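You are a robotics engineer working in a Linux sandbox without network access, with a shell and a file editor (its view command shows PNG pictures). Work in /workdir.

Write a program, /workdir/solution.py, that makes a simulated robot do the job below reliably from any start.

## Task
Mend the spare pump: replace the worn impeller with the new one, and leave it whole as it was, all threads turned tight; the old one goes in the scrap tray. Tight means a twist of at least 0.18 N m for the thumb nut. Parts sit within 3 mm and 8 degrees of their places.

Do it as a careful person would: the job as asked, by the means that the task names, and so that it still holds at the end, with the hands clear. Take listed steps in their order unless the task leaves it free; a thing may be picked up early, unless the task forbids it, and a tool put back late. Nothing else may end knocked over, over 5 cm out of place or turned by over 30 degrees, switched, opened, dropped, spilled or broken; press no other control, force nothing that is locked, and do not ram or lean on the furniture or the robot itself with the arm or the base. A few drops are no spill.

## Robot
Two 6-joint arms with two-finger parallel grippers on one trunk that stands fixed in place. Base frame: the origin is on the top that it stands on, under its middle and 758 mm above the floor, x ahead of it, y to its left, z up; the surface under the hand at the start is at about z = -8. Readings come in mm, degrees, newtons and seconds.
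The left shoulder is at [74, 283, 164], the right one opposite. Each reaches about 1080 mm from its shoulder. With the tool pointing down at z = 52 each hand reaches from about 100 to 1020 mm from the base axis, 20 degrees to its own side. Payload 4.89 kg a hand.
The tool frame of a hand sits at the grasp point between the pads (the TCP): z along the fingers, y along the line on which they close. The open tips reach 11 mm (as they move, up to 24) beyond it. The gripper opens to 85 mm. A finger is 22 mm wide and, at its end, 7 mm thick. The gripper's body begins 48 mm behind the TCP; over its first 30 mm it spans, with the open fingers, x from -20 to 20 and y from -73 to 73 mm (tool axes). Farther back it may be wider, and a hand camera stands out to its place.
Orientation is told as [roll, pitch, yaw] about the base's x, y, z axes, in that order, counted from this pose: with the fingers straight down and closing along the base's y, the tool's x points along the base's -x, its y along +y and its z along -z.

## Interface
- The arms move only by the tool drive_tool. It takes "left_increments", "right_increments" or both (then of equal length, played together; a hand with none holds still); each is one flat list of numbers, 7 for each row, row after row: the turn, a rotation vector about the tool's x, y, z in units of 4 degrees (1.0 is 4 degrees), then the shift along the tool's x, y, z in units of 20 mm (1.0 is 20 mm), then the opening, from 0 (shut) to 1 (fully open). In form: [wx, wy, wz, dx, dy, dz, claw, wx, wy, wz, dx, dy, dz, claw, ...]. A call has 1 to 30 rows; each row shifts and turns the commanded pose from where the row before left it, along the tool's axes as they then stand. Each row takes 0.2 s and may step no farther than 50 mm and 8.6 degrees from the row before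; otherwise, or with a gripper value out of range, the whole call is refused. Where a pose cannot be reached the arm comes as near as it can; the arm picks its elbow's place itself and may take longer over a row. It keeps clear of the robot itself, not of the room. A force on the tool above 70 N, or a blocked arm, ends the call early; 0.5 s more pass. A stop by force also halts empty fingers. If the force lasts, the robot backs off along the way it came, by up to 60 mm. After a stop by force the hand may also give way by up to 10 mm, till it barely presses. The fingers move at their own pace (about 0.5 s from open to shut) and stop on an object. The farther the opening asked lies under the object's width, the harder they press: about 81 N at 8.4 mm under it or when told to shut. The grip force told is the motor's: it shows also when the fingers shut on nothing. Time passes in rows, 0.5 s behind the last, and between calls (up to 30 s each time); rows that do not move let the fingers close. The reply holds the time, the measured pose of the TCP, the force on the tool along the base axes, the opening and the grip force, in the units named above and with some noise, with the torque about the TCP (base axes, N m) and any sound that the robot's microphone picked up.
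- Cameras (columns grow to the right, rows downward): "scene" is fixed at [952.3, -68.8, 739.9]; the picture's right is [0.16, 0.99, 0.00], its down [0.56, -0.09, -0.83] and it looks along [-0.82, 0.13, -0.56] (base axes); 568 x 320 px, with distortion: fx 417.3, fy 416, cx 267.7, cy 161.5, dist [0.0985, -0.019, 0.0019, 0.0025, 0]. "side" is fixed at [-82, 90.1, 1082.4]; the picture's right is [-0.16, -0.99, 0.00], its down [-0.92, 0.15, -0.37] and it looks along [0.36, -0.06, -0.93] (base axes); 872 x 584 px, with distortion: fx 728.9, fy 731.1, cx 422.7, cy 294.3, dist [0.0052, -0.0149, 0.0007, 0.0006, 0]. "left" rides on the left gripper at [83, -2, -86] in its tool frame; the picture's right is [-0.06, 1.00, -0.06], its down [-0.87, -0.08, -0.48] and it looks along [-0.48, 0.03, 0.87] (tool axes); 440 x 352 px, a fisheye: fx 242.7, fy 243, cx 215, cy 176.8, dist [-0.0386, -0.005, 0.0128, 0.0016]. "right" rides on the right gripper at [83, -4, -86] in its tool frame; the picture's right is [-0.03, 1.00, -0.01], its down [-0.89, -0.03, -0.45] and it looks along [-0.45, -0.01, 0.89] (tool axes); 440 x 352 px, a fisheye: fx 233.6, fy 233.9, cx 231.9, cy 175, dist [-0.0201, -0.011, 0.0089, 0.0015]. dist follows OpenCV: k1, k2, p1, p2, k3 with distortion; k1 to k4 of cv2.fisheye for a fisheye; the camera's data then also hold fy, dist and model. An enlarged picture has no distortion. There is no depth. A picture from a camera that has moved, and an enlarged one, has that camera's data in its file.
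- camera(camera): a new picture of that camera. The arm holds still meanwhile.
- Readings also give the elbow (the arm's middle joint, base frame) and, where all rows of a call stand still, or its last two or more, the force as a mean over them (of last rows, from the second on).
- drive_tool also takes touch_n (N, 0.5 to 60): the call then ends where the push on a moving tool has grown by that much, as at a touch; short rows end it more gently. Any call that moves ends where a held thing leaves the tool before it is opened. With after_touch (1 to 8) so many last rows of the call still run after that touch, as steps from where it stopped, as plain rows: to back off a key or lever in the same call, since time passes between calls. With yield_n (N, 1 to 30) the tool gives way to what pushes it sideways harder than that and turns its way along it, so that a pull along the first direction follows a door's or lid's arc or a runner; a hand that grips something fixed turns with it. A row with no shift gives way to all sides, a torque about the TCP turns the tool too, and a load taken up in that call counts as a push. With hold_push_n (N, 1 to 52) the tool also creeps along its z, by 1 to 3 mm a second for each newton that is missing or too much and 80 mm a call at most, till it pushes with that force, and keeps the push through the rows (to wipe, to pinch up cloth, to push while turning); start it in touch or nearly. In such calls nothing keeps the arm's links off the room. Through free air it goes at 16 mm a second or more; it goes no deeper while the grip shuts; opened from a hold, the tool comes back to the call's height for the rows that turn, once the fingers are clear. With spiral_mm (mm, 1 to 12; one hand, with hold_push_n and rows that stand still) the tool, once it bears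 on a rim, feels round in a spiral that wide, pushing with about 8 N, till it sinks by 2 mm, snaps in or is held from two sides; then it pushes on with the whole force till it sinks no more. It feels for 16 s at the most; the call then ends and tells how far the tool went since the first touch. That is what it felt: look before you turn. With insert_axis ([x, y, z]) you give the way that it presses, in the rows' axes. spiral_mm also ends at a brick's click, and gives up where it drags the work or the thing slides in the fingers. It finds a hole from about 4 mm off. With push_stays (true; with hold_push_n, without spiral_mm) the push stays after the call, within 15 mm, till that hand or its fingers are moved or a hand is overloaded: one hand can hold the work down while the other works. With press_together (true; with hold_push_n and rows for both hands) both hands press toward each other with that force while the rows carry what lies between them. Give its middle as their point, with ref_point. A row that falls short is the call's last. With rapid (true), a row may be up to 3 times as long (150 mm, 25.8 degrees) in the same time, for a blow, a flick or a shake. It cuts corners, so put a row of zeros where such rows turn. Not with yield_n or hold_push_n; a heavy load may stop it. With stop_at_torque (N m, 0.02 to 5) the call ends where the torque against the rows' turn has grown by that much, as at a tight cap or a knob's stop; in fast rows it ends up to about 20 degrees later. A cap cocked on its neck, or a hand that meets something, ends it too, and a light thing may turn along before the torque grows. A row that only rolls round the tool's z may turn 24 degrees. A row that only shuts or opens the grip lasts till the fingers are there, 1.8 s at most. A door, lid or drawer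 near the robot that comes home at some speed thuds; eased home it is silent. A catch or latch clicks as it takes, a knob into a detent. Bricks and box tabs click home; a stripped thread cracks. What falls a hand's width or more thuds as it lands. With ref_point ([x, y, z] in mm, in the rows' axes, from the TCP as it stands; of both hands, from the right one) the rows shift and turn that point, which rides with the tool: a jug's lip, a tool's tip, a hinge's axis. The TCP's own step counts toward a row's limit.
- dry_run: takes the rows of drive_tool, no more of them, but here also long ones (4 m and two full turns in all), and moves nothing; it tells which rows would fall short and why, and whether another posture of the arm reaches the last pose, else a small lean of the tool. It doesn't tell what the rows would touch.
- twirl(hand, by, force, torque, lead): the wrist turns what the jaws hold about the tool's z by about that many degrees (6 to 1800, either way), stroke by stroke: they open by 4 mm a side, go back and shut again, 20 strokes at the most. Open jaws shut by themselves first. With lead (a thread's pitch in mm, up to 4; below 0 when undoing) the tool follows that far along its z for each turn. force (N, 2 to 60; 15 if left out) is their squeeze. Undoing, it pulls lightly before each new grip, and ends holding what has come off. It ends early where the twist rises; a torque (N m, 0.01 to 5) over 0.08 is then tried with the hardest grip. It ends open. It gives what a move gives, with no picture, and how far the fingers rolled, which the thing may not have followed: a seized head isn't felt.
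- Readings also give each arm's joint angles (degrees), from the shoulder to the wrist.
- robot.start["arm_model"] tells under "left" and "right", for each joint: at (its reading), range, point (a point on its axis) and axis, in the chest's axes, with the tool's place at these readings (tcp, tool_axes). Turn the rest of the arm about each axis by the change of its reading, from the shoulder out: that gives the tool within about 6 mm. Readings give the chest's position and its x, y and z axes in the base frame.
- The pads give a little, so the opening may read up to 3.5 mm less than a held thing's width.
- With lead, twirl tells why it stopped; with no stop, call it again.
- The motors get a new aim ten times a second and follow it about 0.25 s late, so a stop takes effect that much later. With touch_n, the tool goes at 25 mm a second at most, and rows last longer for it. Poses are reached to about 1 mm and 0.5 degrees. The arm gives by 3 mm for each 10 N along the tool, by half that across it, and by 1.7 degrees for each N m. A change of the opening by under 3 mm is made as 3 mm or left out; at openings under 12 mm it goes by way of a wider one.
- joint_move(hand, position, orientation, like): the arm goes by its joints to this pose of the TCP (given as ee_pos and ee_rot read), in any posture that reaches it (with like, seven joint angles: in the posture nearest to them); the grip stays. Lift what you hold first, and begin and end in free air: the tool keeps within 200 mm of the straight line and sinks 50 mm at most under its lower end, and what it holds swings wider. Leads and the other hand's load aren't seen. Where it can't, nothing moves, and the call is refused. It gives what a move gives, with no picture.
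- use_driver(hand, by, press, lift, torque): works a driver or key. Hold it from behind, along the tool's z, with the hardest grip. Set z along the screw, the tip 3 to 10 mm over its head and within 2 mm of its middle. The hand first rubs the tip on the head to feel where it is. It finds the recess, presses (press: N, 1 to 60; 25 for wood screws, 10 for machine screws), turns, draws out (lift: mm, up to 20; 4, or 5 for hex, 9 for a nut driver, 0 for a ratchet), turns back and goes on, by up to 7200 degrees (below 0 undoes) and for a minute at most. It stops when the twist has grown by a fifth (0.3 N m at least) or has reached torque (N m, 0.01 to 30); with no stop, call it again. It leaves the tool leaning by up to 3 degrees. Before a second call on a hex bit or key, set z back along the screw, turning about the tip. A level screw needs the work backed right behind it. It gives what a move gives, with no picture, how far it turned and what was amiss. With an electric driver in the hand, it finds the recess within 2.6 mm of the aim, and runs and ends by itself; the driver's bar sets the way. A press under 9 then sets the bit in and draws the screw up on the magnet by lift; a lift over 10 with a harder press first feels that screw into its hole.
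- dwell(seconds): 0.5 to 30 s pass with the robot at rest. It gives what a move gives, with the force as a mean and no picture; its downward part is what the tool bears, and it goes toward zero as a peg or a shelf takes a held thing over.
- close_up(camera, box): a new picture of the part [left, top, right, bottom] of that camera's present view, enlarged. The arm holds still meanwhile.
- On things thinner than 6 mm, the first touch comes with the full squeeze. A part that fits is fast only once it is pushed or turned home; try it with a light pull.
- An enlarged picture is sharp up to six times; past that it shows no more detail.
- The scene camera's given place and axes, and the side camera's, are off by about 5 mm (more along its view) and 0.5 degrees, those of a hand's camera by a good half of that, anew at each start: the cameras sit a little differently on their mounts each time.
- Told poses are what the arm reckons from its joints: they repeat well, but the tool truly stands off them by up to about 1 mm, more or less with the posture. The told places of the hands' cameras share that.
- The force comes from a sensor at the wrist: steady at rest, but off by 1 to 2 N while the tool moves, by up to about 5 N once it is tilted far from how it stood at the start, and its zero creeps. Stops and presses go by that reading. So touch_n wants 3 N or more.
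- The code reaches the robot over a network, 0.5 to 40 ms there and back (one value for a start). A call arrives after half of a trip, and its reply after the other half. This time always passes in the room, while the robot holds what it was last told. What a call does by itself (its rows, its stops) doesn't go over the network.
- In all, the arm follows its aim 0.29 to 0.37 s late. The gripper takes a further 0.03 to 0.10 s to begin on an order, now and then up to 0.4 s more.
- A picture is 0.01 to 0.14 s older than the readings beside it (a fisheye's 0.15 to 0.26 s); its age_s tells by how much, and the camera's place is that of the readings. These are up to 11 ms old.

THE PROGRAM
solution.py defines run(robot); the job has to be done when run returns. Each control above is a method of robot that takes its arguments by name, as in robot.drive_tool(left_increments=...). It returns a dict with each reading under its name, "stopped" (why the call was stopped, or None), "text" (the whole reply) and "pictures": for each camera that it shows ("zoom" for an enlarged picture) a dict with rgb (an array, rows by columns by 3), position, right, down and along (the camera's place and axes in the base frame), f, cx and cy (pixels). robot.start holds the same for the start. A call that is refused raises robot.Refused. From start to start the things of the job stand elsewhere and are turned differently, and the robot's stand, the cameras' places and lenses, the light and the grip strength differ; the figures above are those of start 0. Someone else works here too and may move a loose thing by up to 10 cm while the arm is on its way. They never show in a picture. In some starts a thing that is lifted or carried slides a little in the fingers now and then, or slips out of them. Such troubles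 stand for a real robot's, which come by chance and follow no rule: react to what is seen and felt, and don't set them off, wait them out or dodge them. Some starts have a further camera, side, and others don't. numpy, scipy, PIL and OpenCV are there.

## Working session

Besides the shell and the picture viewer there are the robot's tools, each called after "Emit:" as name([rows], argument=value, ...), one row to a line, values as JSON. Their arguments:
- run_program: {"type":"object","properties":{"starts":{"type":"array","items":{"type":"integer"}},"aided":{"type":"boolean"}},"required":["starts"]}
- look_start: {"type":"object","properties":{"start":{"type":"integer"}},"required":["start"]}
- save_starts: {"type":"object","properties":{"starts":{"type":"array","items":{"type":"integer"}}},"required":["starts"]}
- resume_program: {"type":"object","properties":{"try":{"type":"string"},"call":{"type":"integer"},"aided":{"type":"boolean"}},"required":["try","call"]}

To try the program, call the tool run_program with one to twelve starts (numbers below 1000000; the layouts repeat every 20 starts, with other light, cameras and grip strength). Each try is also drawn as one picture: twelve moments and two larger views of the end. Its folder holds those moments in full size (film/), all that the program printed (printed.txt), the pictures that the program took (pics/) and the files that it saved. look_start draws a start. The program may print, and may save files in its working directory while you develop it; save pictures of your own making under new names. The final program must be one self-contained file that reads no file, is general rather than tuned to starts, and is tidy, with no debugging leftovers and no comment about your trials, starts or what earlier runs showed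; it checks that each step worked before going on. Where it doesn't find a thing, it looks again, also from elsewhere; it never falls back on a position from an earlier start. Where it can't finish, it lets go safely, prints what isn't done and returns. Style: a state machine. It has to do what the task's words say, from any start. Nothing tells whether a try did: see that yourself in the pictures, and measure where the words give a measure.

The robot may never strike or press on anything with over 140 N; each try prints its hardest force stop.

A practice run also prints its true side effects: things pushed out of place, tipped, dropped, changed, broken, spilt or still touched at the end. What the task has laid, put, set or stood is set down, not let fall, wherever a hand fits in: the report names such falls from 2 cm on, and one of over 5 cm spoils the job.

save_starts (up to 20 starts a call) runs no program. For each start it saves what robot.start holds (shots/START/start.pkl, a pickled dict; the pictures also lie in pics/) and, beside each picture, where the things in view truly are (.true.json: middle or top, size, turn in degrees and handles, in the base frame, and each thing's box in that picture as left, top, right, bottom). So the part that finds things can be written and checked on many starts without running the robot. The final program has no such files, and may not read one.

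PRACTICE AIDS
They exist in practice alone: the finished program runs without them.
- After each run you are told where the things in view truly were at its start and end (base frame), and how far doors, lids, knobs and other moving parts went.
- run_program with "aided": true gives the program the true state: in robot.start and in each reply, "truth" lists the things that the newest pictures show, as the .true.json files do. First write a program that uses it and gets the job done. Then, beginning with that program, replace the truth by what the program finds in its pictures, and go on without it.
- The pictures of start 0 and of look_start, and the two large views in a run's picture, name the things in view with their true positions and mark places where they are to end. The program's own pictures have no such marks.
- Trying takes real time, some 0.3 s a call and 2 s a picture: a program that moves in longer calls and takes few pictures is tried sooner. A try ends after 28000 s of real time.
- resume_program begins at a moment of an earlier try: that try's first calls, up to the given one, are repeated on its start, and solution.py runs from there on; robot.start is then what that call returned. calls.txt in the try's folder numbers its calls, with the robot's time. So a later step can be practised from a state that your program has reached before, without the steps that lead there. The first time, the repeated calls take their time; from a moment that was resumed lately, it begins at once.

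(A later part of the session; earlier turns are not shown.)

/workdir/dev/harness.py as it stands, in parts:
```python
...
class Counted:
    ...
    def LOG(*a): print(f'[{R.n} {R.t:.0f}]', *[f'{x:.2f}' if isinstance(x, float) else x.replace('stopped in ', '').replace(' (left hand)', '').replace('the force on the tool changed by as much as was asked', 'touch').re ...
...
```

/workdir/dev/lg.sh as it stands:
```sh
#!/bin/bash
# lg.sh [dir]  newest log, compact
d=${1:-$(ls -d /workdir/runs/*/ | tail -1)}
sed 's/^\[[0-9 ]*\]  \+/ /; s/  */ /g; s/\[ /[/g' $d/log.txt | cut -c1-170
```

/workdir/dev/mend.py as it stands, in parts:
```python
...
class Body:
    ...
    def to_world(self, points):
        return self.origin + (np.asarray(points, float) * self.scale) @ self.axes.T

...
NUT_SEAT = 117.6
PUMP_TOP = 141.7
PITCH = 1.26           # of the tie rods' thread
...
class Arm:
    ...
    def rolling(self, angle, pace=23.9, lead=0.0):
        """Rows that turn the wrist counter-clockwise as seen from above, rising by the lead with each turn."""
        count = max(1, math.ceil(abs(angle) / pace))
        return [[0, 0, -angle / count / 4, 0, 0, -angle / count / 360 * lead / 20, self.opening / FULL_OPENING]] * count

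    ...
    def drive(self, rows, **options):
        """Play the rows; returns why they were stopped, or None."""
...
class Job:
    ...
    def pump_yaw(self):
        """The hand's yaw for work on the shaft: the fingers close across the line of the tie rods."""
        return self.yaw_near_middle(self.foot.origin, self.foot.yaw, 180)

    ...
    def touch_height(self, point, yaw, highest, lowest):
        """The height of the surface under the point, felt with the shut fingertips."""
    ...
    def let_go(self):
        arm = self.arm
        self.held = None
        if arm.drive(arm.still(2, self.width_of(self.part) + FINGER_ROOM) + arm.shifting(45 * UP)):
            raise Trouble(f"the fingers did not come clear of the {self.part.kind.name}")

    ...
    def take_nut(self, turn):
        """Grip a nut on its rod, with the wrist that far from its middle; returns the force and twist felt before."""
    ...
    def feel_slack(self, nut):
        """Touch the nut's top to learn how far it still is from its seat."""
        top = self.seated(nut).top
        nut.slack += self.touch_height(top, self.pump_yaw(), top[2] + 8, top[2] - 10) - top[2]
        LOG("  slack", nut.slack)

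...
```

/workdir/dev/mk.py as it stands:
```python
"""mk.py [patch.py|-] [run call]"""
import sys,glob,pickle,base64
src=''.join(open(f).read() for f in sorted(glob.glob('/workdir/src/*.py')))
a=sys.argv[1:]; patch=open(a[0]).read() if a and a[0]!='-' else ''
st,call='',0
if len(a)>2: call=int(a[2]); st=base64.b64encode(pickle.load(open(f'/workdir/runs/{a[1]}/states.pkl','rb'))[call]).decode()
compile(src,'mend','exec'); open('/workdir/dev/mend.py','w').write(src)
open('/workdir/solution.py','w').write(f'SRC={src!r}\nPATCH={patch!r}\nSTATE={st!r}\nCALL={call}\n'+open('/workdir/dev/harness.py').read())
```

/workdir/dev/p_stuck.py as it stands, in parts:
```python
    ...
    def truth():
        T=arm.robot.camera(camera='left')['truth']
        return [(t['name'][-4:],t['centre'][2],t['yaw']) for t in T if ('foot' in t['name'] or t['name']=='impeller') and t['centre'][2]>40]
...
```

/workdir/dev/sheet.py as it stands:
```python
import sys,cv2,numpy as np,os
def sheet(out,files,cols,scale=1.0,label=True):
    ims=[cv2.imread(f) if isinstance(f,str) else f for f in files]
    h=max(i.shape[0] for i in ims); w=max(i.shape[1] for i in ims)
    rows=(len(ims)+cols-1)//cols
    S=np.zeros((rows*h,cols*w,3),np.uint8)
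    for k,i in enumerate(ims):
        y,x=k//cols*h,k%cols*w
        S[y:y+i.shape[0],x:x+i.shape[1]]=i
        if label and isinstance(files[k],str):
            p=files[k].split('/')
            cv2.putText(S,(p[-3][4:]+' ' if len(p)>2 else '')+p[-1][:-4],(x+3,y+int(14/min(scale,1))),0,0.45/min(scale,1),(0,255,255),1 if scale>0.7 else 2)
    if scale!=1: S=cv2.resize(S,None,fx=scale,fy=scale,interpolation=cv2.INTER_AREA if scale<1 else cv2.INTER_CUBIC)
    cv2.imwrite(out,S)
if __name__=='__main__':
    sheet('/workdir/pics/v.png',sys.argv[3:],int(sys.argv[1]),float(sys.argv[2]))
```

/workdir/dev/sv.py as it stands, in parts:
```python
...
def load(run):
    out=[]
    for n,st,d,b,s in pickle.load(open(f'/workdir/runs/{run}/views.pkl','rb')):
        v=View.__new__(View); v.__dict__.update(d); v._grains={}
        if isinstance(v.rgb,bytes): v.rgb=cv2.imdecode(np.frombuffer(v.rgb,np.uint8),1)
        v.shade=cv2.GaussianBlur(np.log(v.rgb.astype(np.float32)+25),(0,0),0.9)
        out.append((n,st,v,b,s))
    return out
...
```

```bash
cd /workdir && python3 -c "
import pickle
T=pickle.load(open('runs/018_start0/truth.pkl','rb'))
for k,v in T.items():
    if k<30 or k>185:
        print(k,[(t['name'][-6:],t['centre'],t.get('tilt')) for t in v if 'nut' in t['name'] or 'head' in t['name']])
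" | cut -c1-220 | head -70
```

```text
1 [('p head', [226.0, 86.0, 125.0], 0), ('mb nut', [265.0, 112.0, 135.0], 0), ('mb nut', [187.0, 60.0, 133.0], 0)]
2 [('p head', [226.0, 86.0, 125.0], 0), ('mb nut', [265.0, 112.0, 135.0], 0), ('mb nut', [187.0, 60.0, 133.0], 0)]
3 [('p head', [226.0, 86.0, 125.0], 0), ('mb nut', [265.0, 112.0, 135.0], 0), ('mb nut', [187.0, 60.0, 133.0], 0)]
4 [('p head', [226.0, 86.0, 125.0], 0), ('mb nut', [265.0, 112.0, 135.0], 0), ('mb nut', [187.0, 60.0, 133.0], 0)]
5 [('p head', [226.0, 86.0, 125.0], 0), ('mb nut', [265.0, 112.0, 135.0], 0), ('mb nut', [187.0, 60.0, 133.0], 0)]
6 [('p head', [226.0, 86.0, 125.0], 0), ('mb nut', [265.0, 112.0, 135.0], 0), ('mb nut', [187.0, 60.0, 133.0], 0)]
7 [('p head', [226.0, 86.0, 125.0], 0), ('mb nut', [265.0, 112.0, 135.0], 0), ('mb nut', [187.0, 60.0, 133.0], 0)]
8 [('p head', [226.0, 86.0, 125.0], 0), ('mb nut', [265.0, 112.0, 135.0], 0), ('mb nut', [187.0, 60.0, 133.0], 0)]
9 [('p head', [226.0, 86.0, 125.0], 0), ('mb nut', [265.0, 112.0, 135.0], 0), ('mb nut', [187.0, 60.0, 133.0], 0)]
10 [('p head', [226.0, 86.0, 125.0], 0), ('mb nut', [265.0, 112.0, 135.0], 0), ('mb nut', [187.0, 60.0, 133.0], 0)]
11 [('p head', [226.0, 86.0, 125.0], 0), ('mb nut', [265.0, 112.0, 135.0], 0), ('mb nut', [187.0, 60.0, 133.0], 0)]
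12 [('p head', [226.0, 86.0, 125.0], 0), ('mb nut', [265.0, 112.0, 135.0], 0), ('mb nut', [187.0, 60.0, 133.0], 0)]
13 [('p head', [226.0, 86.0, 125.0], 0), ('mb nut', [265.0, 112.0, 135.0], 0), ('mb nut', [187.0, 60.0, 133.0], 0)]
14 [('p head', [226.0, 86.0, 125.0], 0), ('mb nut', [265.0, 112.0, 135.0], 0), ('mb nut', [187.0, 60.0, 133.0], 0)]
15 [('p head', [226.0, 86.0, 125.0], 0), ('mb nut', [265.0, 112.0, 135.0], 0), ('mb nut', [187.0, 60.0, 133.0], 0)]
16 [('p head', [226.0, 86.0, 125.0], 0), ('mb nut', [265.0, 112.0, 135.0], 0), ('mb nut', [187.0, 60.0, 133.0], 0)]
17 [('p head', [226.0, 86.0, 125.0], 0), ('mb nut', [265.0, 112.0, 135.0], 0), ('mb nut', [187.0, 60.0, 133.0], 0)]
18 [('p head', [226.0, 86.0, 125.0], 0), ('mb nut', [265.0, 112.0, 135.0], 0), ('mb nut', [187.0, 60.0, 133.0], 0)]
19 [('p head', [226.0, 86.0, 125.0], 0), ('mb nut', [265.0, 112.0, 135.0], 0), ('mb nut', [187.0, 60.0, 133.0], 0)]
20 [('p head', [226.0, 86.0, 125.0], 0), ('mb nut', [265.0, 112.0, 135.0], 0), ('mb nut', [187.0, 60.0, 133.0], 0)]
21 [('p head', [226.0, 86.0, 125.0], 0), ('mb nut', [265.0, 112.0, 135.0], 0), ('mb nut', [187.0, 60.0, 133.0], 0)]
22 [('p head', [226.0, 86.0, 125.0], 0), ('mb nut', [265.0, 112.0, 135.0], 0), ('mb nut', [187.0, 60.0, 133.0], 0)]
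23 [('p head', [226.0, 86.0, 125.0], 0), ('mb nut', [265.0, 112.0, 135.0], 0), ('mb nut', [187.0, 60.0, 133.0], 0)]
24 [('p head', [226.0, 86.0, 125.0], 0), ('mb nut', [265.0, 112.0, 135.0], 0), ('mb nut', [187.0, 60.0, 133.0], 0)]
25 [('p head', [226.0, 86.0, 125.0], 0), ('mb nut', [265.0, 112.0, 135.0], 0), ('mb nut', [187.0, 60.0, 133.0], 0)]
26 [('p head', [226.0, 86.0, 125.0], 0), ('mb nut', [265.0, 112.0, 135.0], 0), ('mb nut', [187.0, 60.0, 133.0], 0)]
27 [('p head', [226.0, 86.0, 125.0], 0), ('mb nut', [265.0, 112.0, 135.0], 0), ('mb nut', [187.0, 60.0, 133.0], 0)]
28 [('p head', [226.0, 86.0, 125.0], 0), ('mb nut', [265.0, 112.0, 135.0], 0), ('mb nut', [187.0, 60.0, 133.0], 0)]
29 [('p head', [226.0, 86.0, 125.0], 0), ('mb nut', [265.0, 112.0, 135.0], 0), ('mb nut', [187.0, 60.0, 133.0], 0)]
186 [('p head', [316.0, 265.0, 23.0], 0), ('mb nut', [276.0, -4.0, 8.0], 0), ('mb nut', [196.0, 185.0, 8.0], 0)]
187 [('p head', [316.0, 265.0, 23.0], 0), ('mb nut', [276.0, -4.0, 8.0], 0), ('mb nut', [196.0, 185.0, 8.0], 0)]
188 [('p head', [316.0, 265.0, 23.0], 0), ('mb nut', [276.0, -4.0, 8.0], 0), ('mb nut', [196.0, 185.0, 8.0], 0)]
189 [('p head', [316.0, 265.0, 23.0], 0), ('mb nut', [276.0, -4.0, 8.0], 0), ('mb nut', [196.0, 185.0, 8.0], 0)]
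190 [('p head', [316.0, 265.0, 23.0], 0), ('mb nut', [276.0, -4.0, 8.0], 0), ('mb nut', [196.0, 185.0, 8.0], 0)]
191 [('p head', [316.0, 265.0, 23.0], 0), ('mb nut', [276.0, -4.0, 8.0], 0), ('mb nut', [196.0, 185.0, 8.0], 0)]
192 [('p head', [316.0, 265.0, 23.0], 0), ('mb nut', [276.0, -4.0, 8.0], 0), ('mb nut', [196.0, 185.0, 8.0], 0)]
193 [('p head', [316.0, 265.0, 23.0], 0), ('mb nut', [276.0, -4.0, 8.0], 0), ('mb nut', [196.0, 185.0, 8.0], 0)]
194 [('p head', [316.0, 265.0, 23.0], 0), ('mb nut', [276.0, -4.0, 8.0], 0), ('mb nut', [196.0, 185.0, 8.0], 0)]
195 [('p head', [316.0, 265.0, 23.0], 0), ('mb nut', [276.0, -4.0, 8.0], 0), ('mb nut', [196.0, 185.0, 8.0], 0)]
196 [('p head', [316.0, 265.0, 23.0], 0), ('mb nut', [276.0, -4.0, 8.0], 0), ('mb nut', [196.0, 185.0, 8.0], 0)]
197 [('p head', [316.0, 265.0, 23.0], 0), ('mb nut', [276.0, -4.0, 8.0], 0), ('mb nut', [196.0, 185.0, 8.0], 0)]
198 [('p head', [316.0, 265.0, 23.0], 0), ('mb nut', [276.0, -4.0, 8.0], 0), ('mb nut', [196.0, 185.0, 8.0], 0)]
199 [('p head', [316.0, 265.0, 23.0], 0), ('mb nut', [276.0, -4.0, 8.0], 0), ('mb nut', [196.0, 185.0, 8.0], 0)]
200 [('p head', [316.0, 265.0, 23.0], 0), ('mb nut', [276.0, -4.0, 8.0], 0), ('mb nut', [196.0, 185.0, 8.0], 0)]
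201 [('p head', [316.0, 265.0, 23.0], 0), ('mb nut', [276.0, -4.0, 8.0], 0), ('mb nut', [196.0, 185.0, 8.0], 0)]
202 [('p head', [316.0, 264.0, 23.0], 0), ('mb nut', [276.0, -4.0, 8.0], 0), ('mb nut', [196.0, 185.0, 8.0], 0)]
203 [('p head', [295.0, 131.0, 205.0], 1), ('mb nut', [276.0, -4.0, 8.0], 0), ('mb nut', [196.0, 185.0, 8.0], 0)]
204 [('p head', [295.0, 131.0, 205.0], 1), ('mb nut', [276.0, -4.0, 8.0], 0), ('mb nut', [196.0, 185.0, 8.0], 0)]
205 [('p head', [226.0, 85.0, 170.0], 0), ('mb nut', [276.0, -4.0, 8.0], 0), ('mb nut', [196.0, 185.0, 8.0], 0)]
206 [('p head', [227.0, 85.0, 170.0], 0), ('mb nut', [276.0, -4.0, 8.0], 0), ('mb nut', [196.0, 185.0, 8.0], 0)]
207 [('p head', [226.0, 86.0, 155.0], 0), ('mb nut', [276.0, -4.0, 8.0], 0), ('mb nut', [196.0, 185.0, 8.0], 0)]
208 [('p head', [226.0, 85.0, 138.0], 0), ('mb nut', [276.0, -4.0, 8.0], 0), ('mb nut', [196.0, 185.0, 8.0], 0)]
209 [('p head', [226.0, 85.0, 125.0], 0), ('mb nut', [276.0, -4.0, 8.0], 0), ('mb nut', [196.0, 185.0, 8.0], 0)]
210 [('p head', [226.0, 85.0, 125.0], 0), ('mb nut', [276.0, -4.0, 8.0], 0), ('mb nut', [196.0, 185.0, 8.0], 0)]
211 [('p head', [226.0, 85.0, 125.0], 0), ('mb nut', [276.0, -4.0, 8.0], 0), ('mb nut', [196.0, 185.0, 8.0], 0)]
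212 [('p head', [226.0, 85.0, 125.0], 0), ('mb nut', [276.0, -4.0, 8.0], 0), ('mb nut', [196.0, 185.0, 8.0], 0)]
213 [('p head', [226.0, 85.0, 125.0], 0), ('mb nut', [276.0, -4.0, 8.0], 0), ('mb nut', [196.0, 185.0, 8.0], 0)]
214 [('p head', [226.0, 85.0, 125.0], 0), ('mb nut', [276.0, -4.0, 8.0], 0), ('mb nut', [196.0, 185.0, 8.0], 0)]
215 [('p head', [226.0, 85.0, 125.0], 0), ('mb nut', [276.0, -4.0, 8.0], 0), ('mb nut', [196.0, 185.0, 8.0], 0)]
216 [('p head', [226.0, 85.0, 125.0], 0), ('mb nut', [276.0, -4.0, 8.0], 0), ('mb nut', [196.0, 185.0, 8.0], 0)]
217 [('p head', [226.0, 85.0, 125.0], 0), ('mb nut', [276.0, -4.0, 8.0], 0), ('mb nut', [197.0, 185.0, 8.0], 0)]
218 [('p head', [226.0, 85.0, 125.0], 0), ('mb nut', [276.0, -4.0, 8.0], 0), ('mb nut', [295.0, 132.0, 192.0], 0)]
219 [('p head', [226.0, 85.0, 125.0], 0), ('mb nut', [276.0, -4.0, 8.0], 0), ('mb nut', [295.0, 132.0, 192.0], 0)]
220 [('p head', [226.0, 85.0, 125.0], 0), ('mb nut', [276.0, -4.0, 8.0], 0), ('mb nut', [186.0, 59.0, 168.0], 0)]
221 [('p head', [226.0, 85.0, 125.0], 0), ('mb nut', [276.0, -4.0, 8.0], 0), ('mb nut', [186.0, 59.0, 168.0], 0)]
222 [('p head', [226.0, 85.0, 125.0], 0), ('mb nut', [276.0, -4.0, 8.0], 0), ('mb nut', [187.0, 60.0, 152.0], 0)]
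223 [('p head', [226.0, 85.0, 125.0], 0), ('mb nut', [276.0, -4.0, 8.0], 0), ('mb nut', [187.0, 60.0, 141.0], 0)]
224 [('p head', [226.0, 85.0, 125.0], 0), ('mb nut', [276.0, -4.0, 8.0], 0), ('mb nut', [187.0, 60.0, 140.0], 0)]
225 [('p head', [226.0, 85.0, 125.0], 0), ('mb nut', [276.0, -4.0, 8.0], 0), ('mb nut', [187.0, 60.0, 140.0], 0)]
226 [('p head', [226.0, 85.0, 125.0], 0), ('mb nut', [276.0, -4.0, 8.0], 0), ('mb nut', [187.0, 60.0, 140.0], 0)]Traceback (most recent call last):
  File "<string>", line 6, in <module>
    print(k,[(t['name'][-6:],t['centre'],t.get('tilt')) for t in v if 'nut' in t['name'] or 'head' in t['name']])
    ~~~~~^^^^^^^^^^^^^^^^^^^^^^^^^^^^^^^^^^^^^^^^^^^^^^^^^^^^^^^^^^^^^^^^^^^^^^^^^^^^^^^^^^^^^^^^^^^^^^^^^^^^^^^^
BrokenPipeError: [Errno 32] Broken pipe
```

```bash
cd /workdir && cat > dev/tr.py <<'E'
"""tr.py run from to name...   changes of the truth"""
import sys,pickle
T=pickle.load(open(f'/workdir/runs/{sys.argv[1]}/truth.pkl','rb')); a,b=int(sys.argv[2]),int(sys.argv[3]); last=None
for k,v in T.items():
    if a<=k<=b:
        row=' | '.join(f"{t['name'][-4:]} {','.join(str(int(c)) for c in t['centre'])} t{t.get('tilt')}"+(f" y{t.get('yaw')}" if '-y' in sys.argv else '') for t in v if any(n in t['name'] for n in sys.argv[4:]) and 'centre' in t)
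        if row!=last: print(k,row)
        last=row
E
python3 dev/tr.py 018_start0 227 320 nut head; python3 dev/tr.py 018_start0 30 100 nut head | head -20; grep calib runs/018_start0/log.txt; python3 dev/sv.py 3 460 018_start0 302n 302 265n
```

```text
227 head 226,85,125 t0 |  nut 276,-4,8 t0 |  nut 187,60,140 t0
234 head 226,85,125 t0 |  nut 276,-4,8 t0 |  nut 187,60,139 t0
236 head 226,85,125 t0 |  nut 276,-4,8 t0 |  nut 187,60,138 t0
238 head 226,85,125 t0 |  nut 276,-5,8 t0 |  nut 187,60,137 t0
240 head 226,85,125 t0 |  nut 276,-5,8 t0 |  nut 187,60,136 t0
242 head 226,85,125 t0 |  nut 276,-5,8 t0 |  nut 187,60,135 t0
244 head 226,85,125 t0 |  nut 276,-5,8 t0 |  nut 187,60,134 t0
246 head 226,85,125 t0 |  nut 276,-5,8 t0 |  nut 187,60,133 t0
254 head 225,84,126 t3 |  nut 276,-5,8 t0 |  nut 187,60,132 t0
263 head 225,84,126 t3 |  nut 275,-4,8 t0 |  nut 187,60,132 t0
264 head 225,84,126 t3 |  nut 296,131,191 t0 |  nut 187,60,132 t0
266 head 225,84,126 t3 |  nut 264,111,168 t0 |  nut 187,60,132 t0
268 head 225,84,126 t3 |  nut 264,112,153 t0 |  nut 187,60,132 t0
269 head 226,85,126 t3 |  nut 265,112,141 t0 |  nut 187,60,132 t0
270 head 226,85,126 t3 |  nut 265,112,140 t0 |  nut 187,60,132 t0
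280 head 226,85,126 t3 |  nut 265,112,139 t0 |  nut 187,60,132 t0
282 head 226,85,126 t3 |  nut 265,112,138 t0 |  nut 187,60,132 t0
284 head 226,85,126 t3 |  nut 265,112,137 t0 |  nut 187,60,132 t0
286 head 226,84,126 t2 |  nut 265,111,136 t0 |  nut 187,60,132 t0
294 head 225,85,126 t2 |  nut 265,111,135 t0 |  nut 187,60,132 t0
306 head 225,85,126 t2 |  nut 265,111,136 t0 |  nut 187,60,132 t0
308 head 225,85,126 t3 |  nut 265,112,137 t0 |  nut 187,60,132 t0
309 head 225,85,126 t3 |  nut 265,111,137 t0 |  nut 187,60,132 t0
310 head 225,85,126 t3 |  nut 265,111,138 t0 |  nut 187,60,132 t0
312 head 225,85,126 t3 |  nut 265,111,139 t0 |  nut 187,60,132 t0
314 head 225,85,126 t3 |  nut 265,111,140 t0 |  nut 187,60,132 t0
316 head 225,85,126 t3 |  nut 264,112,144 t0 |  nut 187,60,132 t0
318 head 225,85,126 t3 |  nut 264,112,160 t0 |  nut 187,60,132 t0
319 head 225,85,126 t3 |  nut 276,-6,61 t0 |  nut 187,60,132 t0
30 head 226,86,125 t0 |  nut 265,112,136 t0 |  nut 187,60,133 t0
32 head 226,86,125 t0 |  nut 265,112,137 t0 |  nut 187,60,133 t0
34 head 226,86,125 t0 |  nut 265,112,138 t0 |  nut 187,60,133 t0
36 head 226,86,125 t0 |  nut 265,112,139 t0 |  nut 187,60,133 t0
38 head 226,86,125 t0 |  nut 265,112,141 t0 |  nut 187,60,133 t0
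40 head 226,86,125 t0 |  nut 265,112,144 t0 |  nut 187,60,133 t0
42 head 226,86,125 t0 |  nut 264,112,161 t0 |  nut 187,60,133 t0
43 head 226,86,125 t0 |  nut 277,-4,62 t0 |  nut 187,60,133 t0
45 head 226,86,125 t0 |  nut 275,-4,19 t0 |  nut 187,60,133 t0
46 head 226,86,125 t0 |  nut 276,-4,8 t0 |  nut 187,60,133 t0
55 head 226,86,125 t0 |  nut 276,-4,8 t0 |  nut 187,60,134 t0
57 head 226,86,125 t0 |  nut 276,-4,8 t0 |  nut 187,60,135 t0
59 head 226,86,125 t0 |  nut 276,-4,8 t0 |  nut 187,60,136 t0
61 head 226,86,125 t0 |  nut 276,-4,8 t0 |  nut 187,61,138 t0
62 head 226,86,125 t0 |  nut 276,-4,8 t0 |  nut 186,61,137 t0
63 head 226,86,125 t0 |  nut 276,-4,8 t0 |  nut 187,60,139 t0
65 head 226,86,125 t0 |  nut 276,-4,8 t0 |  nut 187,60,140 t0
67 head 226,86,125 t0 |  nut 276,-4,8 t0 |  nut 187,61,144 t0
69 head 226,86,125 t0 |  nut 276,-4,8 t0 |  nut 187,61,159 t0
70 head 226,86,125 t0 |  nut 276,-4,8 t0 |  nut 197,185,62 t0
[17 41] calib 0.86 [225.9   85.75  -0.11] 33.93 0.18 [0.98 1.05] [-0.61 -0.53 -1.88  0.13  0.33 -0.05] [1.04 2.98]
```

View /workdir/pics/v.png

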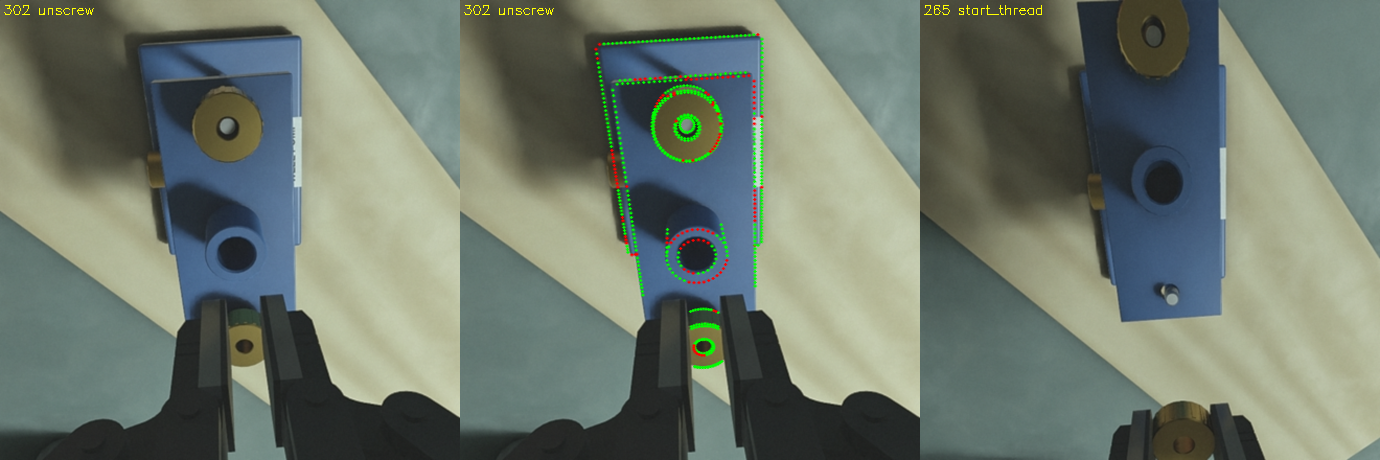

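```bash
cd /workdir && for d in runs/01[2-8]_start*; do c=$(grep -m1 calib $d/log.txt | sed 's/  */ /g; s/\[ /[/g' | sed 's/.*calib//' | awk '{print}' | sed -E 's/^ ([0-9.]+) \[[^]]*\] [-0-9.]+ [0-9.]+ (\[[^]]*\]) \[[^]]*\] (.*)/\1 \2 \3/'); [ -n "$c" ] && echo "$(basename $d) $c  $(grep -A4 '== verify' $d/log.txt | grep slack | awk '{print $NF}' | tr '\n' ' ')"; done; ls shots | head -30 | tr '\n' ' '; python3 - <<'E'
import json,glob
for s in range(20):
    T={}
    for f in glob.glob(f'/workdir/shots/{s}/pics/*.true.json'):
        d=json.load(open(f)); d=d if isinstance(d,list) else d.get('things',d)
        for t in d:
            if 'centre' in t: T[(t['name'],tuple(t['centre']))]=t
    print(s,[(k[0][-4:],k[1][2],t['size'][2]) for k,t in sorted(T.items()) if any(n in k[0] for n in('nut','head','foot'))])
E
```

```text
014_start17 0.85 [0.93 0.9 ] [2.02 1.46]  
014_start19 0.84 [0.99 0.93] [0.57 0.56]  
014_start9 0.88 [1.04 1.03] [0.27 0.51]  
015_start0 0.86 [0.98 1.06] [0.83 2.85]  
015_start17 0.86 [0.93 0.9 ] [1.85 1.21]  
015_start19 0.84 [0.99 0.93] [0.35 0.31]  
015_start3 0.83 [0.96 0.96] [-0.37 1.64]  
015_start9 0.87 [1.04 1.03] [0.45 0.55]  
016_start17 0.85 [0.93 0.9 ] [1.82 1.33]  
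016_start19 0.84 [0.99 0.93] [0.47 0.38]  
016_start5 0.83 [0.98 0.98] [-0.38 1.83]  
018_start0 0.86 [0.98 1.05] [1.04 2.98]  
018_start1 0.79 [1.03 1.06] [-0.39 2.82]  
018_start2 0.85 [1. 1.] [2.19 2.64]  
018_start4 0.88 [0.96 0.94] [0.07 1.42]  0.50 1.17 
018_start6 0.86 [0.97 0.94] [0.02 1.18]  
0 1 10 11 12 13 14 15 16 17 18 19 2 3 4 5 6 7 8 9 0 [('head', 125.0, 46.0), ('foot', 68.0, 137.0), (' nut', 133.0, 17.0), (' nut', 135.0, 17.0)]
1 [('head', 132.0, 47.0), ('foot', 74.0, 137.0), (' nut', 141.0, 17.0), (' nut', 138.0, 17.0)]
2 [('head', 119.0, 44.0), ('foot', 65.0, 130.0), (' nut', 128.0, 16.0), (' nut', 128.0, 16.0)]
3 [('head', 114.0, 42.0), ('foot', 62.0, 123.0), (' nut', 121.0, 15.0), (' nut', 120.0, 15.0)]
4 [('head', 118.0, 41.0), ('foot', 68.0, 122.0), (' nut', 125.0, 15.0), (' nut', 126.0, 15.0)]
5 [('head', 116.0, 43.0), ('foot', 63.0, 126.0), (' nut', 124.0, 16.0), (' nut', 122.0, 16.0)]
6 [('head', 114.0, 42.0), ('foot', 63.0, 122.0), (' nut', 121.0, 15.0), (' nut', 122.0, 15.0)]
7 [('head', 121.0, 43.0), ('foot', 68.0, 128.0), (' nut', 127.0, 16.0), (' nut', 129.0, 16.0)]
8 [('head', 122.0, 45.0), ('foot', 67.0, 132.0), (' nut', 129.0, 17.0), (' nut', 129.0, 17.0)]
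9 [('head', 128.0, 45.0), ('foot', 73.0, 133.0), (' nut', 135.0, 17.0), (' nut', 135.0, 17.0)]
10 [('head', 123.0, 45.0), ('foot', 68.0, 133.0), (' nut', 132.0, 17.0), (' nut', 131.0, 17.0)]
11 [('head', 121.0, 43.0), ('foot', 69.0, 126.0), (' nut', 129.0, 16.0), (' nut', 130.0, 16.0)]
12 [('head', 128.0, 46.0), ('foot', 73.0, 134.0), (' nut', 136.0, 17.0), (' nut', 137.0, 17.0)]
13 [('head', 119.0, 44.0), ('foot', 65.0, 131.0), (' nut', 128.0, 16.0), (' nut', 128.0, 16.0)]
14 [('head', 122.0, 43.0), ('foot', 70.0, 125.0), (' nut', 128.0, 16.0), (' nut', 130.0, 16.0)]
15 [('head', 122.0, 45.0), ('foot', 67.0, 131.0), (' nut', 130.0, 16.0), (' nut', 128.0, 16.0)]
16 [('head', 111.0, 42.0), ('foot', 60.0, 123.0), (' nut', 118.0, 15.0), (' nut', 118.0, 15.0)]
17 [('head', 112.0, 40.0), ('foot', 64.0, 116.0), (' nut', 120.0, 15.0), (' nut', 120.0, 15.0)]
18 [('head', 131.0, 48.0), ('foot', 72.0, 141.0), (' nut', 140.0, 18.0), (' nut', 138.0, 18.0)]
19 [('head', 112.0, 41.0), ('foot', 62.0, 119.0), (' nut', 118.0, 15.0), (' nut', 118.0, 15.0)]grep: runs/012_start0/log.txt: No such file or directory
grep: runs/012_start1/log.txt: No such file or directory
grep: runs/012_start10/log.txt: No such file or directory
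grep: runs/012_start11/log.txt: No such file or directory
grep: runs/012_start12/log.txt: No such file or directory
grep: runs/012_start14/log.txt: No such file or directory
grep: runs/012_start2/log.txt: No such file or directory
grep: runs/012_start3/log.txt: No such file or directory
grep: runs/012_start4/log.txt: No such file or directory
grep: runs/012_start5/log.txt: No such file or directory
grep: runs/012_start8/log.txt: No such file or directory
grep: runs/012_start9/log.txt: No such file or directory
grep: runs/013_start16/log.txt: No such file or directory
grep: runs/013_start17/log.txt: No such file or directory
grep: runs/013_start18/log.txt: No such file or directory
grep: runs/013_start19/log.txt: No such file or directory
```

```bash
cd /workdir && for r in 018_start1 018_start2 018_start4 016_start5 015_start3; do python3 dev/tr.py $r 1 2 nut head 2>&1 | tail -1; done; grep -n "==" runs/018_start0/log.txt | head -8; grep -n "==" runs/018_start1/log.txt | sed -n 4,7p; cat > dev/p_seat.py <<'E'
def unscrew(self):
    arm=self.arm
    def tilt():
        T=arm.robot.camera(camera='left')['truth']
        return [(t['name'][-4:],t['centre'][2],t['tilt']) for t in T if 'head' in t['name'] or 'nut' in t['name']]
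    def feel(own):
        p=self.foot.to_world(own); return self.touch_height(p,self.pump_yaw()+90,p[2]+30,p[2]-8)-p[2]
    LOG('top',feel([0,0,PUMP_TOP]),'plate',feel([-23,0,NUT_SEAT]),feel([23,0,NUT_SEAT]),tilt())
    for n in self.nuts: self.feel_slack(n)
    for k in range(22):
        self.part=n=max(self.nuts,key=lambda n:n.slack)
        self.take_nut(45); y=arm.yaw
        st=arm.drive(arm.rolling(-90,6,lead=PITCH),stop_at_torque=0.15)
        n.slack+=PITCH*(arm.yaw-y)/360
        LOG('turn',self.nuts.index(n),arm.yaw-y,n.slack,st)
        self.let_go()
        if st: break
    for n in self.nuts: self.feel_slack(n)
    LOG('top',feel([0,0,PUMP_TOP]),'plate',feel([-23,0,NUT_SEAT]),feel([23,0,NUT_SEAT]),tilt())
Job.unscrew=unscrew
E
python3 dev/mk.py dev/p_seat.py
```

```text
1 head 225,32,132 t2 |  nut 219,82,141 t0 |  nut 230,-17,138 t0
1 head 308,-80,119 t0 |  nut 303,-32,128 t0 |  nut 312,-128,128 t0
1 head 343,52,118 t1 |  nut 352,98,126 t0 |  nut 334,7,125 t0
FileNotFoundError: [Errno 2] No such file or directory: '/workdir/runs/016_start5/truth.pkl'
FileNotFoundError: [Errno 2] No such file or directory: '/workdir/runs/015_start3/truth.pkl'
1:[0 0] == clear_way impeller
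2:[1 6] == survey impeller
3:[5 12] == measure impeller
5:[17 41] == inspect_spare impeller
9:[22 52] == choose impeller
10:[22 52] == unscrew thumb nut
15:[42 117] == set_aside thumb nut
18:[47 127] == choose thumb nut
5:[17 38] == inspect_spare impeller
9:[22 49] == choose impeller
10:[22 49] == unscrew thumb nut
15:[42 112] == set_aside thumb nut
```

Emit:
run_program(starts=[0,1], aided=true)

```text
start 0: the program ran to its end; ended at 209 s after 99 calls; force stops 0; side effects: the hand isn't clear of wp head; picture: runs/022_start0/film.png
truly, at the start (base frame, mm): spare pump foot middle [226.0, 86.0, 68.0], turned -146.0 degrees; impeller middle [204.0, -75.0, 13.0], turned 151.0 degrees; stage bowl middle [226.0, 86.0, 62.0], turned -146.0 degrees; stage bowl middle [226.0, 86.0, 91.0], turned -146.0 degrees; pump head middle [226.0, 86.0, 125.0], turned -146.0 degrees; thumb nut middle [265.0, 112.0, 135.0], turned 136.0 degrees; thumb nut middle [187.0, 60.0, 133.0], turned -44.0 degrees; scrap top [119.0, -225.0, 4.0], turned 80.0 degrees; spare pump leaflet middle [429.0, -286.0, 118.0], turned -107.0 degrees; grey primer tin middle [577.0, 124.0, 63.0], turned -66.0 degrees
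truly, at the end (base frame, mm): spare pump foot middle [226.0, 86.0, 68.0], turned -146.0 degrees; impeller middle [204.0, -76.0, 13.0], turned 151.0 degrees; stage bowl middle [226.0, 87.0, 62.0], turned -146.0 degrees; stage bowl middle [226.0, 87.0, 91.0], turned -146.0 degrees; pump head middle [226.0, 86.0, 125.0], turned -146.0 degrees; thumb nut middle [265.0, 113.0, 132.0], turned -152.0 degrees; thumb nut middle [187.0, 60.0, 132.0], turned -135.0 degrees; scrap top [119.0, -225.0, 4.0], turned 80.0 degrees; pump parts board middle [240.0, 60.0, -4.0], turned -106.0 degrees; grey primer tin middle [577.0, 124.0, 63.0], turned -66.0 degrees; scrap tray middle [119.0, -225.0, 13.0], turned 80.0 degrees; spare pump leaflet middle [429.0, -286.0, 118.0], turned -107.0 degrees
END ok 99

start 1: the program ran to its end; ended at 130 s after 64 calls; force stops 0; side effects: the hand isn't clear of wp head; picture: runs/022_start1/film.png
truly, at the start (base frame, mm): spare pump foot middle [225.0, 33.0, 74.0], turned -84.0 degrees; impeller middle [237.0, 151.0, 19.0], turned -26.0 degrees; stage bowl middle [225.0, 33.0, 68.0], turned -84.0 degrees; stage bowl middle [225.0, 33.0, 97.0], turned -84.0 degrees; pump head middle [225.0, 32.0, 132.0], turned -84.0 degrees; thumb nut middle [219.0, 82.0, 141.0], turned -102.0 degrees; thumb nut middle [230.0, -17.0, 138.0], turned -84.0 degrees; scrap top [207.0, -237.0, 9.0], turned -8.0 degrees; spare pump leaflet middle [494.0, -213.0, 124.0], turned -92.0 degrees; sprats tin middle [510.0, 117.0, 47.0], turned -155.0 degrees; scrap tray middle [207.0, -237.0, 17.0], turned -8.0 degrees
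truly, at the end (base frame, mm): spare pump foot middle [225.0, 33.0, 74.0], turned -84.0 degrees; impeller middle [237.0, 151.0, 19.0], turned -26.0 degrees; stage bowl middle [225.0, 33.0, 68.0], turned -84.0 degrees; stage bowl middle [225.0, 32.0, 97.0], turned -84.0 degrees; pump head middle [225.0, 32.0, 132.0], turned -84.0 degrees; thumb nut middle [219.0, 82.0, 141.0], turned 116.0 degrees; thumb nut middle [230.0, -17.0, 138.0], turned -83.0 degrees; scrap top [207.0, -237.0, 9.0], turned -8.0 degrees; pump parts board middle [257.0, 73.0, 1.0], turned -92.0 degrees; sprats tin middle [510.0, 117.0, 47.0], turned -155.0 degrees; scrap tray middle [207.0, -237.0, 17.0], turned -8.0 degrees; spare pump leaflet middle [494.0, -213.0, 124.0], turned -92.0 degrees
END ok 64
```

```bash
cd /workdir && for s in 0 1; do dev/lg.sh runs/022_start$s | grep -v grip | tail -n +4; done
```

```text
[17 40] calib 0.86 [225.96 85.86 -0.11] 33.81 0.18 [0.98 1.05] [-0.53 -0.48 -2.05 0.13 0.25 0.05] [1.1 3.06]
[17 40] == inspect_spare impeller
 search [206. -76. -0.11] [[205.0, -81.0], [55.0, -23.0], [73.0, -91.0], [376.0, -140.0], [198.0, 5.0]]
 recognise 0.98 [204.41 -76.21 -0.08] [-0.59 4.79 0.03] 30.57
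 recognise 0.79 [203.84 -75.98 -0.14] [-0.57 0.23 -0.02] 30.16
[22 51] == choose impeller
[22 51] == unscrew thumb nut
[32 69] top -0.16 plate 13.36 18.43 [('head', 125.0, 0), (' nut', 135.0, 0), (' nut', 133.0, 0)]
 slack 1.38
 slack 3.54
[42 89] turn 1 -90.20 3.22 None
[47 100] turn 1 -89.80 2.91 None
[52 111] turn 1 -89.80 2.59 None
[57 123] turn 1 -89.80 2.28 None
[62 135] turn 1 -90.40 1.96 None
[67 147] turn 1 -90.30 1.65 None
[72 159] turn 1 -90.10 1.33 None
[77 170] turn 0 -90.00 1.07 None
[82 180] turn 1 -17.00 1.27 row 4: torque
 slack 1.18
 slack 0.94
[99 209] top -0.36 plate 14.86 18.53 [('head', 125.0, 0), (' nut', 132.0, 0), (' nut', 132.0, 0)]
[17 38] calib 0.79 [225.75 31.99 5.99] 96.17 0.28 [1.03 1.06] [-1.62 -1.56 6.18 0.07 -0.13 -0.11] [-0.27 2.97]
[17 38] == inspect_spare impeller
 search [230.6 136.2 5.99] [[239.0, 146.0], [310.0, -281.0], [348.0, -172.0], [229.0, -138.0], [406.0, -88.0]]
 recognise 0.92 [238.76 149.93 6.13] [-0.24 3.93 0.14] 32.85
 recognise 0.80 [237.91 150.51 5.97] [-0.86 0.58 -0.02] 33.00
[22 48] == choose impeller
[22 48] == unscrew thumb nut
[32 67] top -0.35 plate 15.83 14.95 [('head', 132.0, 2), (' nut', 141.0, 0), (' nut', 138.0, 0)]
 slack -0.28
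 slack 2.96
[42 89] turn 1 -90.10 2.65 None
[47 100] turn 1 -51.80 2.46 row 10: torque
 slack -0.18
 slack 2.46
[64 130] top -0.45 plate 16.43 1.35 [('head', 132.0, 1), (' nut', 141.0, 0), (' nut', 138.0, 0)]
```

```bash
cd /workdir && python3 - <<'E'
import json,glob,pickle,numpy as np
for s in range(20):
    T={}
    for f in glob.glob(f'/workdir/shots/{s}/pics/*.true.json'):
        d=json.load(open(f)); d=d if isinstance(d,list) else d.get('things',d)
        for t in d:
            if 'centre' in t: T[(t['name'],tuple(t['centre']))]=t
    st=pickle.load(open(f'/workdir/shots/{s}/start.pkl','rb')); b=np.add(st['arm_model']['left']['point'][0],st['chest position'])
    g=lambda n:[t for k,t in T.items() if n in k[0]]
    D=lambda n:[int(np.hypot(*(np.array(t['centre'][:2])-b[:2]))) for t in g(n)]
    fy=g('foot')[0]['yaw']
    print(s,'tray',D('tray'),'pump',D('foot'),'spare',D('impeller'),'tilt',g('head')[0].get('tilt'),'nut yaw',[(int((t['yaw']-fy+180)%360-180),int(t['centre'][2])) for t in g('nut')],'board',[(t['centre'][:2],t['size'][:2]) for t in g('board')][:1])
print(b, st['arm_model']['left']['range'])
E
```

```text
0 tray [] pump [373] spare [515] tilt 0 nut yaw [(-78, 135), (102, 133)] board []
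1 tray [673] pump [420] spare [322] tilt 2 nut yaw [(-18, 141), (0, 138)] board []
2 tray [] pump [558] spare [402] tilt 0 nut yaw [(-74, 128), (174, 128)] board []
3 tray [666] pump [443] spare [308] tilt 1 nut yaw [(99, 121), (0, 120)] board []
4 tray [621] pump [464] spare [256] tilt 1 nut yaw [(-76, 126), (0, 125)] board []
5 tray [] pump [452] spare [604] tilt 1 nut yaw [(146, 124), (0, 122)] board [([314.0, -7.0], [720.0, 231.0])]
6 tray [805] pump [595] spare [482] tilt 1 nut yaw [(-100, 122), (0, 121)] board [([295.0, -73.0], [701.0, 233.0])]
7 tray [] pump [602] spare [348] tilt 1 nut yaw [(12, 129), (0, 127)] board [([260.0, -21.0], [715.0, 232.0])]
8 tray [766] pump [484] spare [264] tilt 0 nut yaw [(0, 129), (0, 129)] board []
9 tray [717] pump [517] spare [276] tilt 0 nut yaw [(0, 135), (0, 135)] board [([318.0, 49.0], [735.0, 232.0])]
10 tray [] pump [469] spare [306] tilt 0 nut yaw [(-57, 131), (18, 132)] board []
11 tray [] pump [490] spare [318] tilt 0 nut yaw [(-117, 129), (-46, 130)] board [([260.0, 55.0], [691.0, 224.0])]
12 tray [740] pump [537] spare [385] tilt 0 nut yaw [(104, 136), (100, 137)] board [([295.0, -9.0], [714.0, 236.0])]
13 tray [771] pump [609] spare [381] tilt 0 nut yaw [(152, 128), (118, 128)] board []
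14 tray [] pump [397] spare [480] tilt 1 nut yaw [(-28, 130), (0, 128)] board [([294.0, -21.0], [674.0, 231.0])]
15 tray [] pump [608] spare [481] tilt 1 nut yaw [(-16, 130), (0, 128)] board [([305.0, -48.0], [736.0, 230.0])]
16 tray [] pump [640] spare [437] tilt 0 nut yaw [(0, 118), (142, 118)] board [([308.0, 1.0], [718.0, 237.0])]
17 tray [] pump [498] spare [262] tilt 0 nut yaw [(-28, 120), (113, 120)] board [([288.0, 38.0], [702.0, 223.0])]
18 tray [608] pump [402] spare [272] tilt 1 nut yaw [(-10, 140), (0, 138)] board []
19 tray [743] pump [590] spare [454] tilt 0 nut yaw [(0, 118), (0, 118)] board []
[ 60.1 420.2 164.1] [[-170.0, 170.0], [-95.0, 112.0], [0.0, 0.0], [2.0, 164.0], [-66.0, 273.0], [-170.0, 170.0], [-175.0, 175.0]]
```

```bash
cd /workdir && python3 - <<'E'
import pickle,numpy as np
st=pickle.load(open('/workdir/shots/0/start.pkl','rb')); m=st['arm_model']['left']
for k in m: print(k,m[k])
E
cat dev/keep.txt | head -20; grep -l dry_run dev/*.py; grep -h -m3 -A0 "short" runs/00*/printed.txt runs/01[0-3]*/printed.txt | cut -c1-330 | head -8
```

```text
at [-5.66, -6.94, 0.01, 90.45, 83.55, 90.0, -5.67]
range [[-170.0, 170.0], [-95.0, 112.0], [0.0, 0.0], [2.0, 164.0], [-66.0, 273.0], [-170.0, 170.0], [-175.0, 175.0]]
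point [[60.0, 420.0, 0.0], [73.6, 282.7, 0.0], [73.6, 282.7, 0.0], [9.6, 408.0, 421.9], [397.2, 446.4, 466.2], [409.7, 320.0, 466.2], [509.3, 329.9, 366.3]]
axis [[0.0, 0.0, -1.0], [-0.0987, 0.9951, 0.0], [0.0, 0.0, 0.0], [-0.0987, 0.9951, 0.0], [0.0987, -0.9951, 0.0], [0.9951, 0.0987, 0.0006], [-0.0006, -0.0001, 1.0]]
slides [False, False, False, False, False, False, False]
tcp [509.4, 329.9, 224.2]
tool_axes [[-1.0, 0.0002, -0.0006], [0.0002, 1.0, 0.0001], [0.0006, 0.0001, -1.0]]
    def lookouts(self):
        for point in LOOKOUTS:
            self.travel(np.array(point, float), 0.0)
            yield self.arm.look()

    def look_down_on(self, point, radius, above):
        """A picture with the camera straight over the point."""
        yaw = self.arm.middle_yaw(point)
        self.travel(point + 83 * heading(yaw) + above * UP, yaw, opening=None if self.held else FULL_OPENING)
        return self.arm.look_at(point, radius)

    def spot_pump(self, view, sizes):
        """The foot's rough place, from a blue thing in the view and a closer look at it; or None."""
        for point in Chart(view, self.board_z + 50).blue_things(self.board)[:3]:
            above = self.look_down_on(at_height(point, self.board_z + 120), 105, 115)
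            guesses = [assembled(Body(FOOT, at_height(point, self.board_z), spun(yaw), size), self.stack)
                       for yaw in range(0, 180, 6) for size in sizes]
            score, foot = scan([above], guesses, lattice(42, 3), 2.5, self.in_hand())[0]
            if score > 0.14:
                return foot, above
dev/e6.py
dev/harness.py
6 {'stopped': None, 'text': 'left hand would fall short: row 4 (row 4: the arm would meet the other arm; short by 15.0 mm and 12.0 degrees; another posture of the arm reaches the last pose)', 'left hand would fall short': 'row 4 (row 4: the arm would meet the other arm; short by 15.0 mm and 12.0 degrees; another posture of the a
7 {'stopped': None, 'text': 'left hand would fall short: row 5 (row 5: the arm would meet the other arm; short by 15.0 mm and 16.0 degrees; another posture of the arm reaches the last pose)', 'left hand would fall short': 'row 5 (row 5: the arm would meet the other arm; short by 15.0 mm and 16.0 degrees; another posture of the a
--
    raise Trouble(f"the {self.side} hand did not get to {np.round(poses[-1][0])}: {stopped or 'it fell short'}")
```

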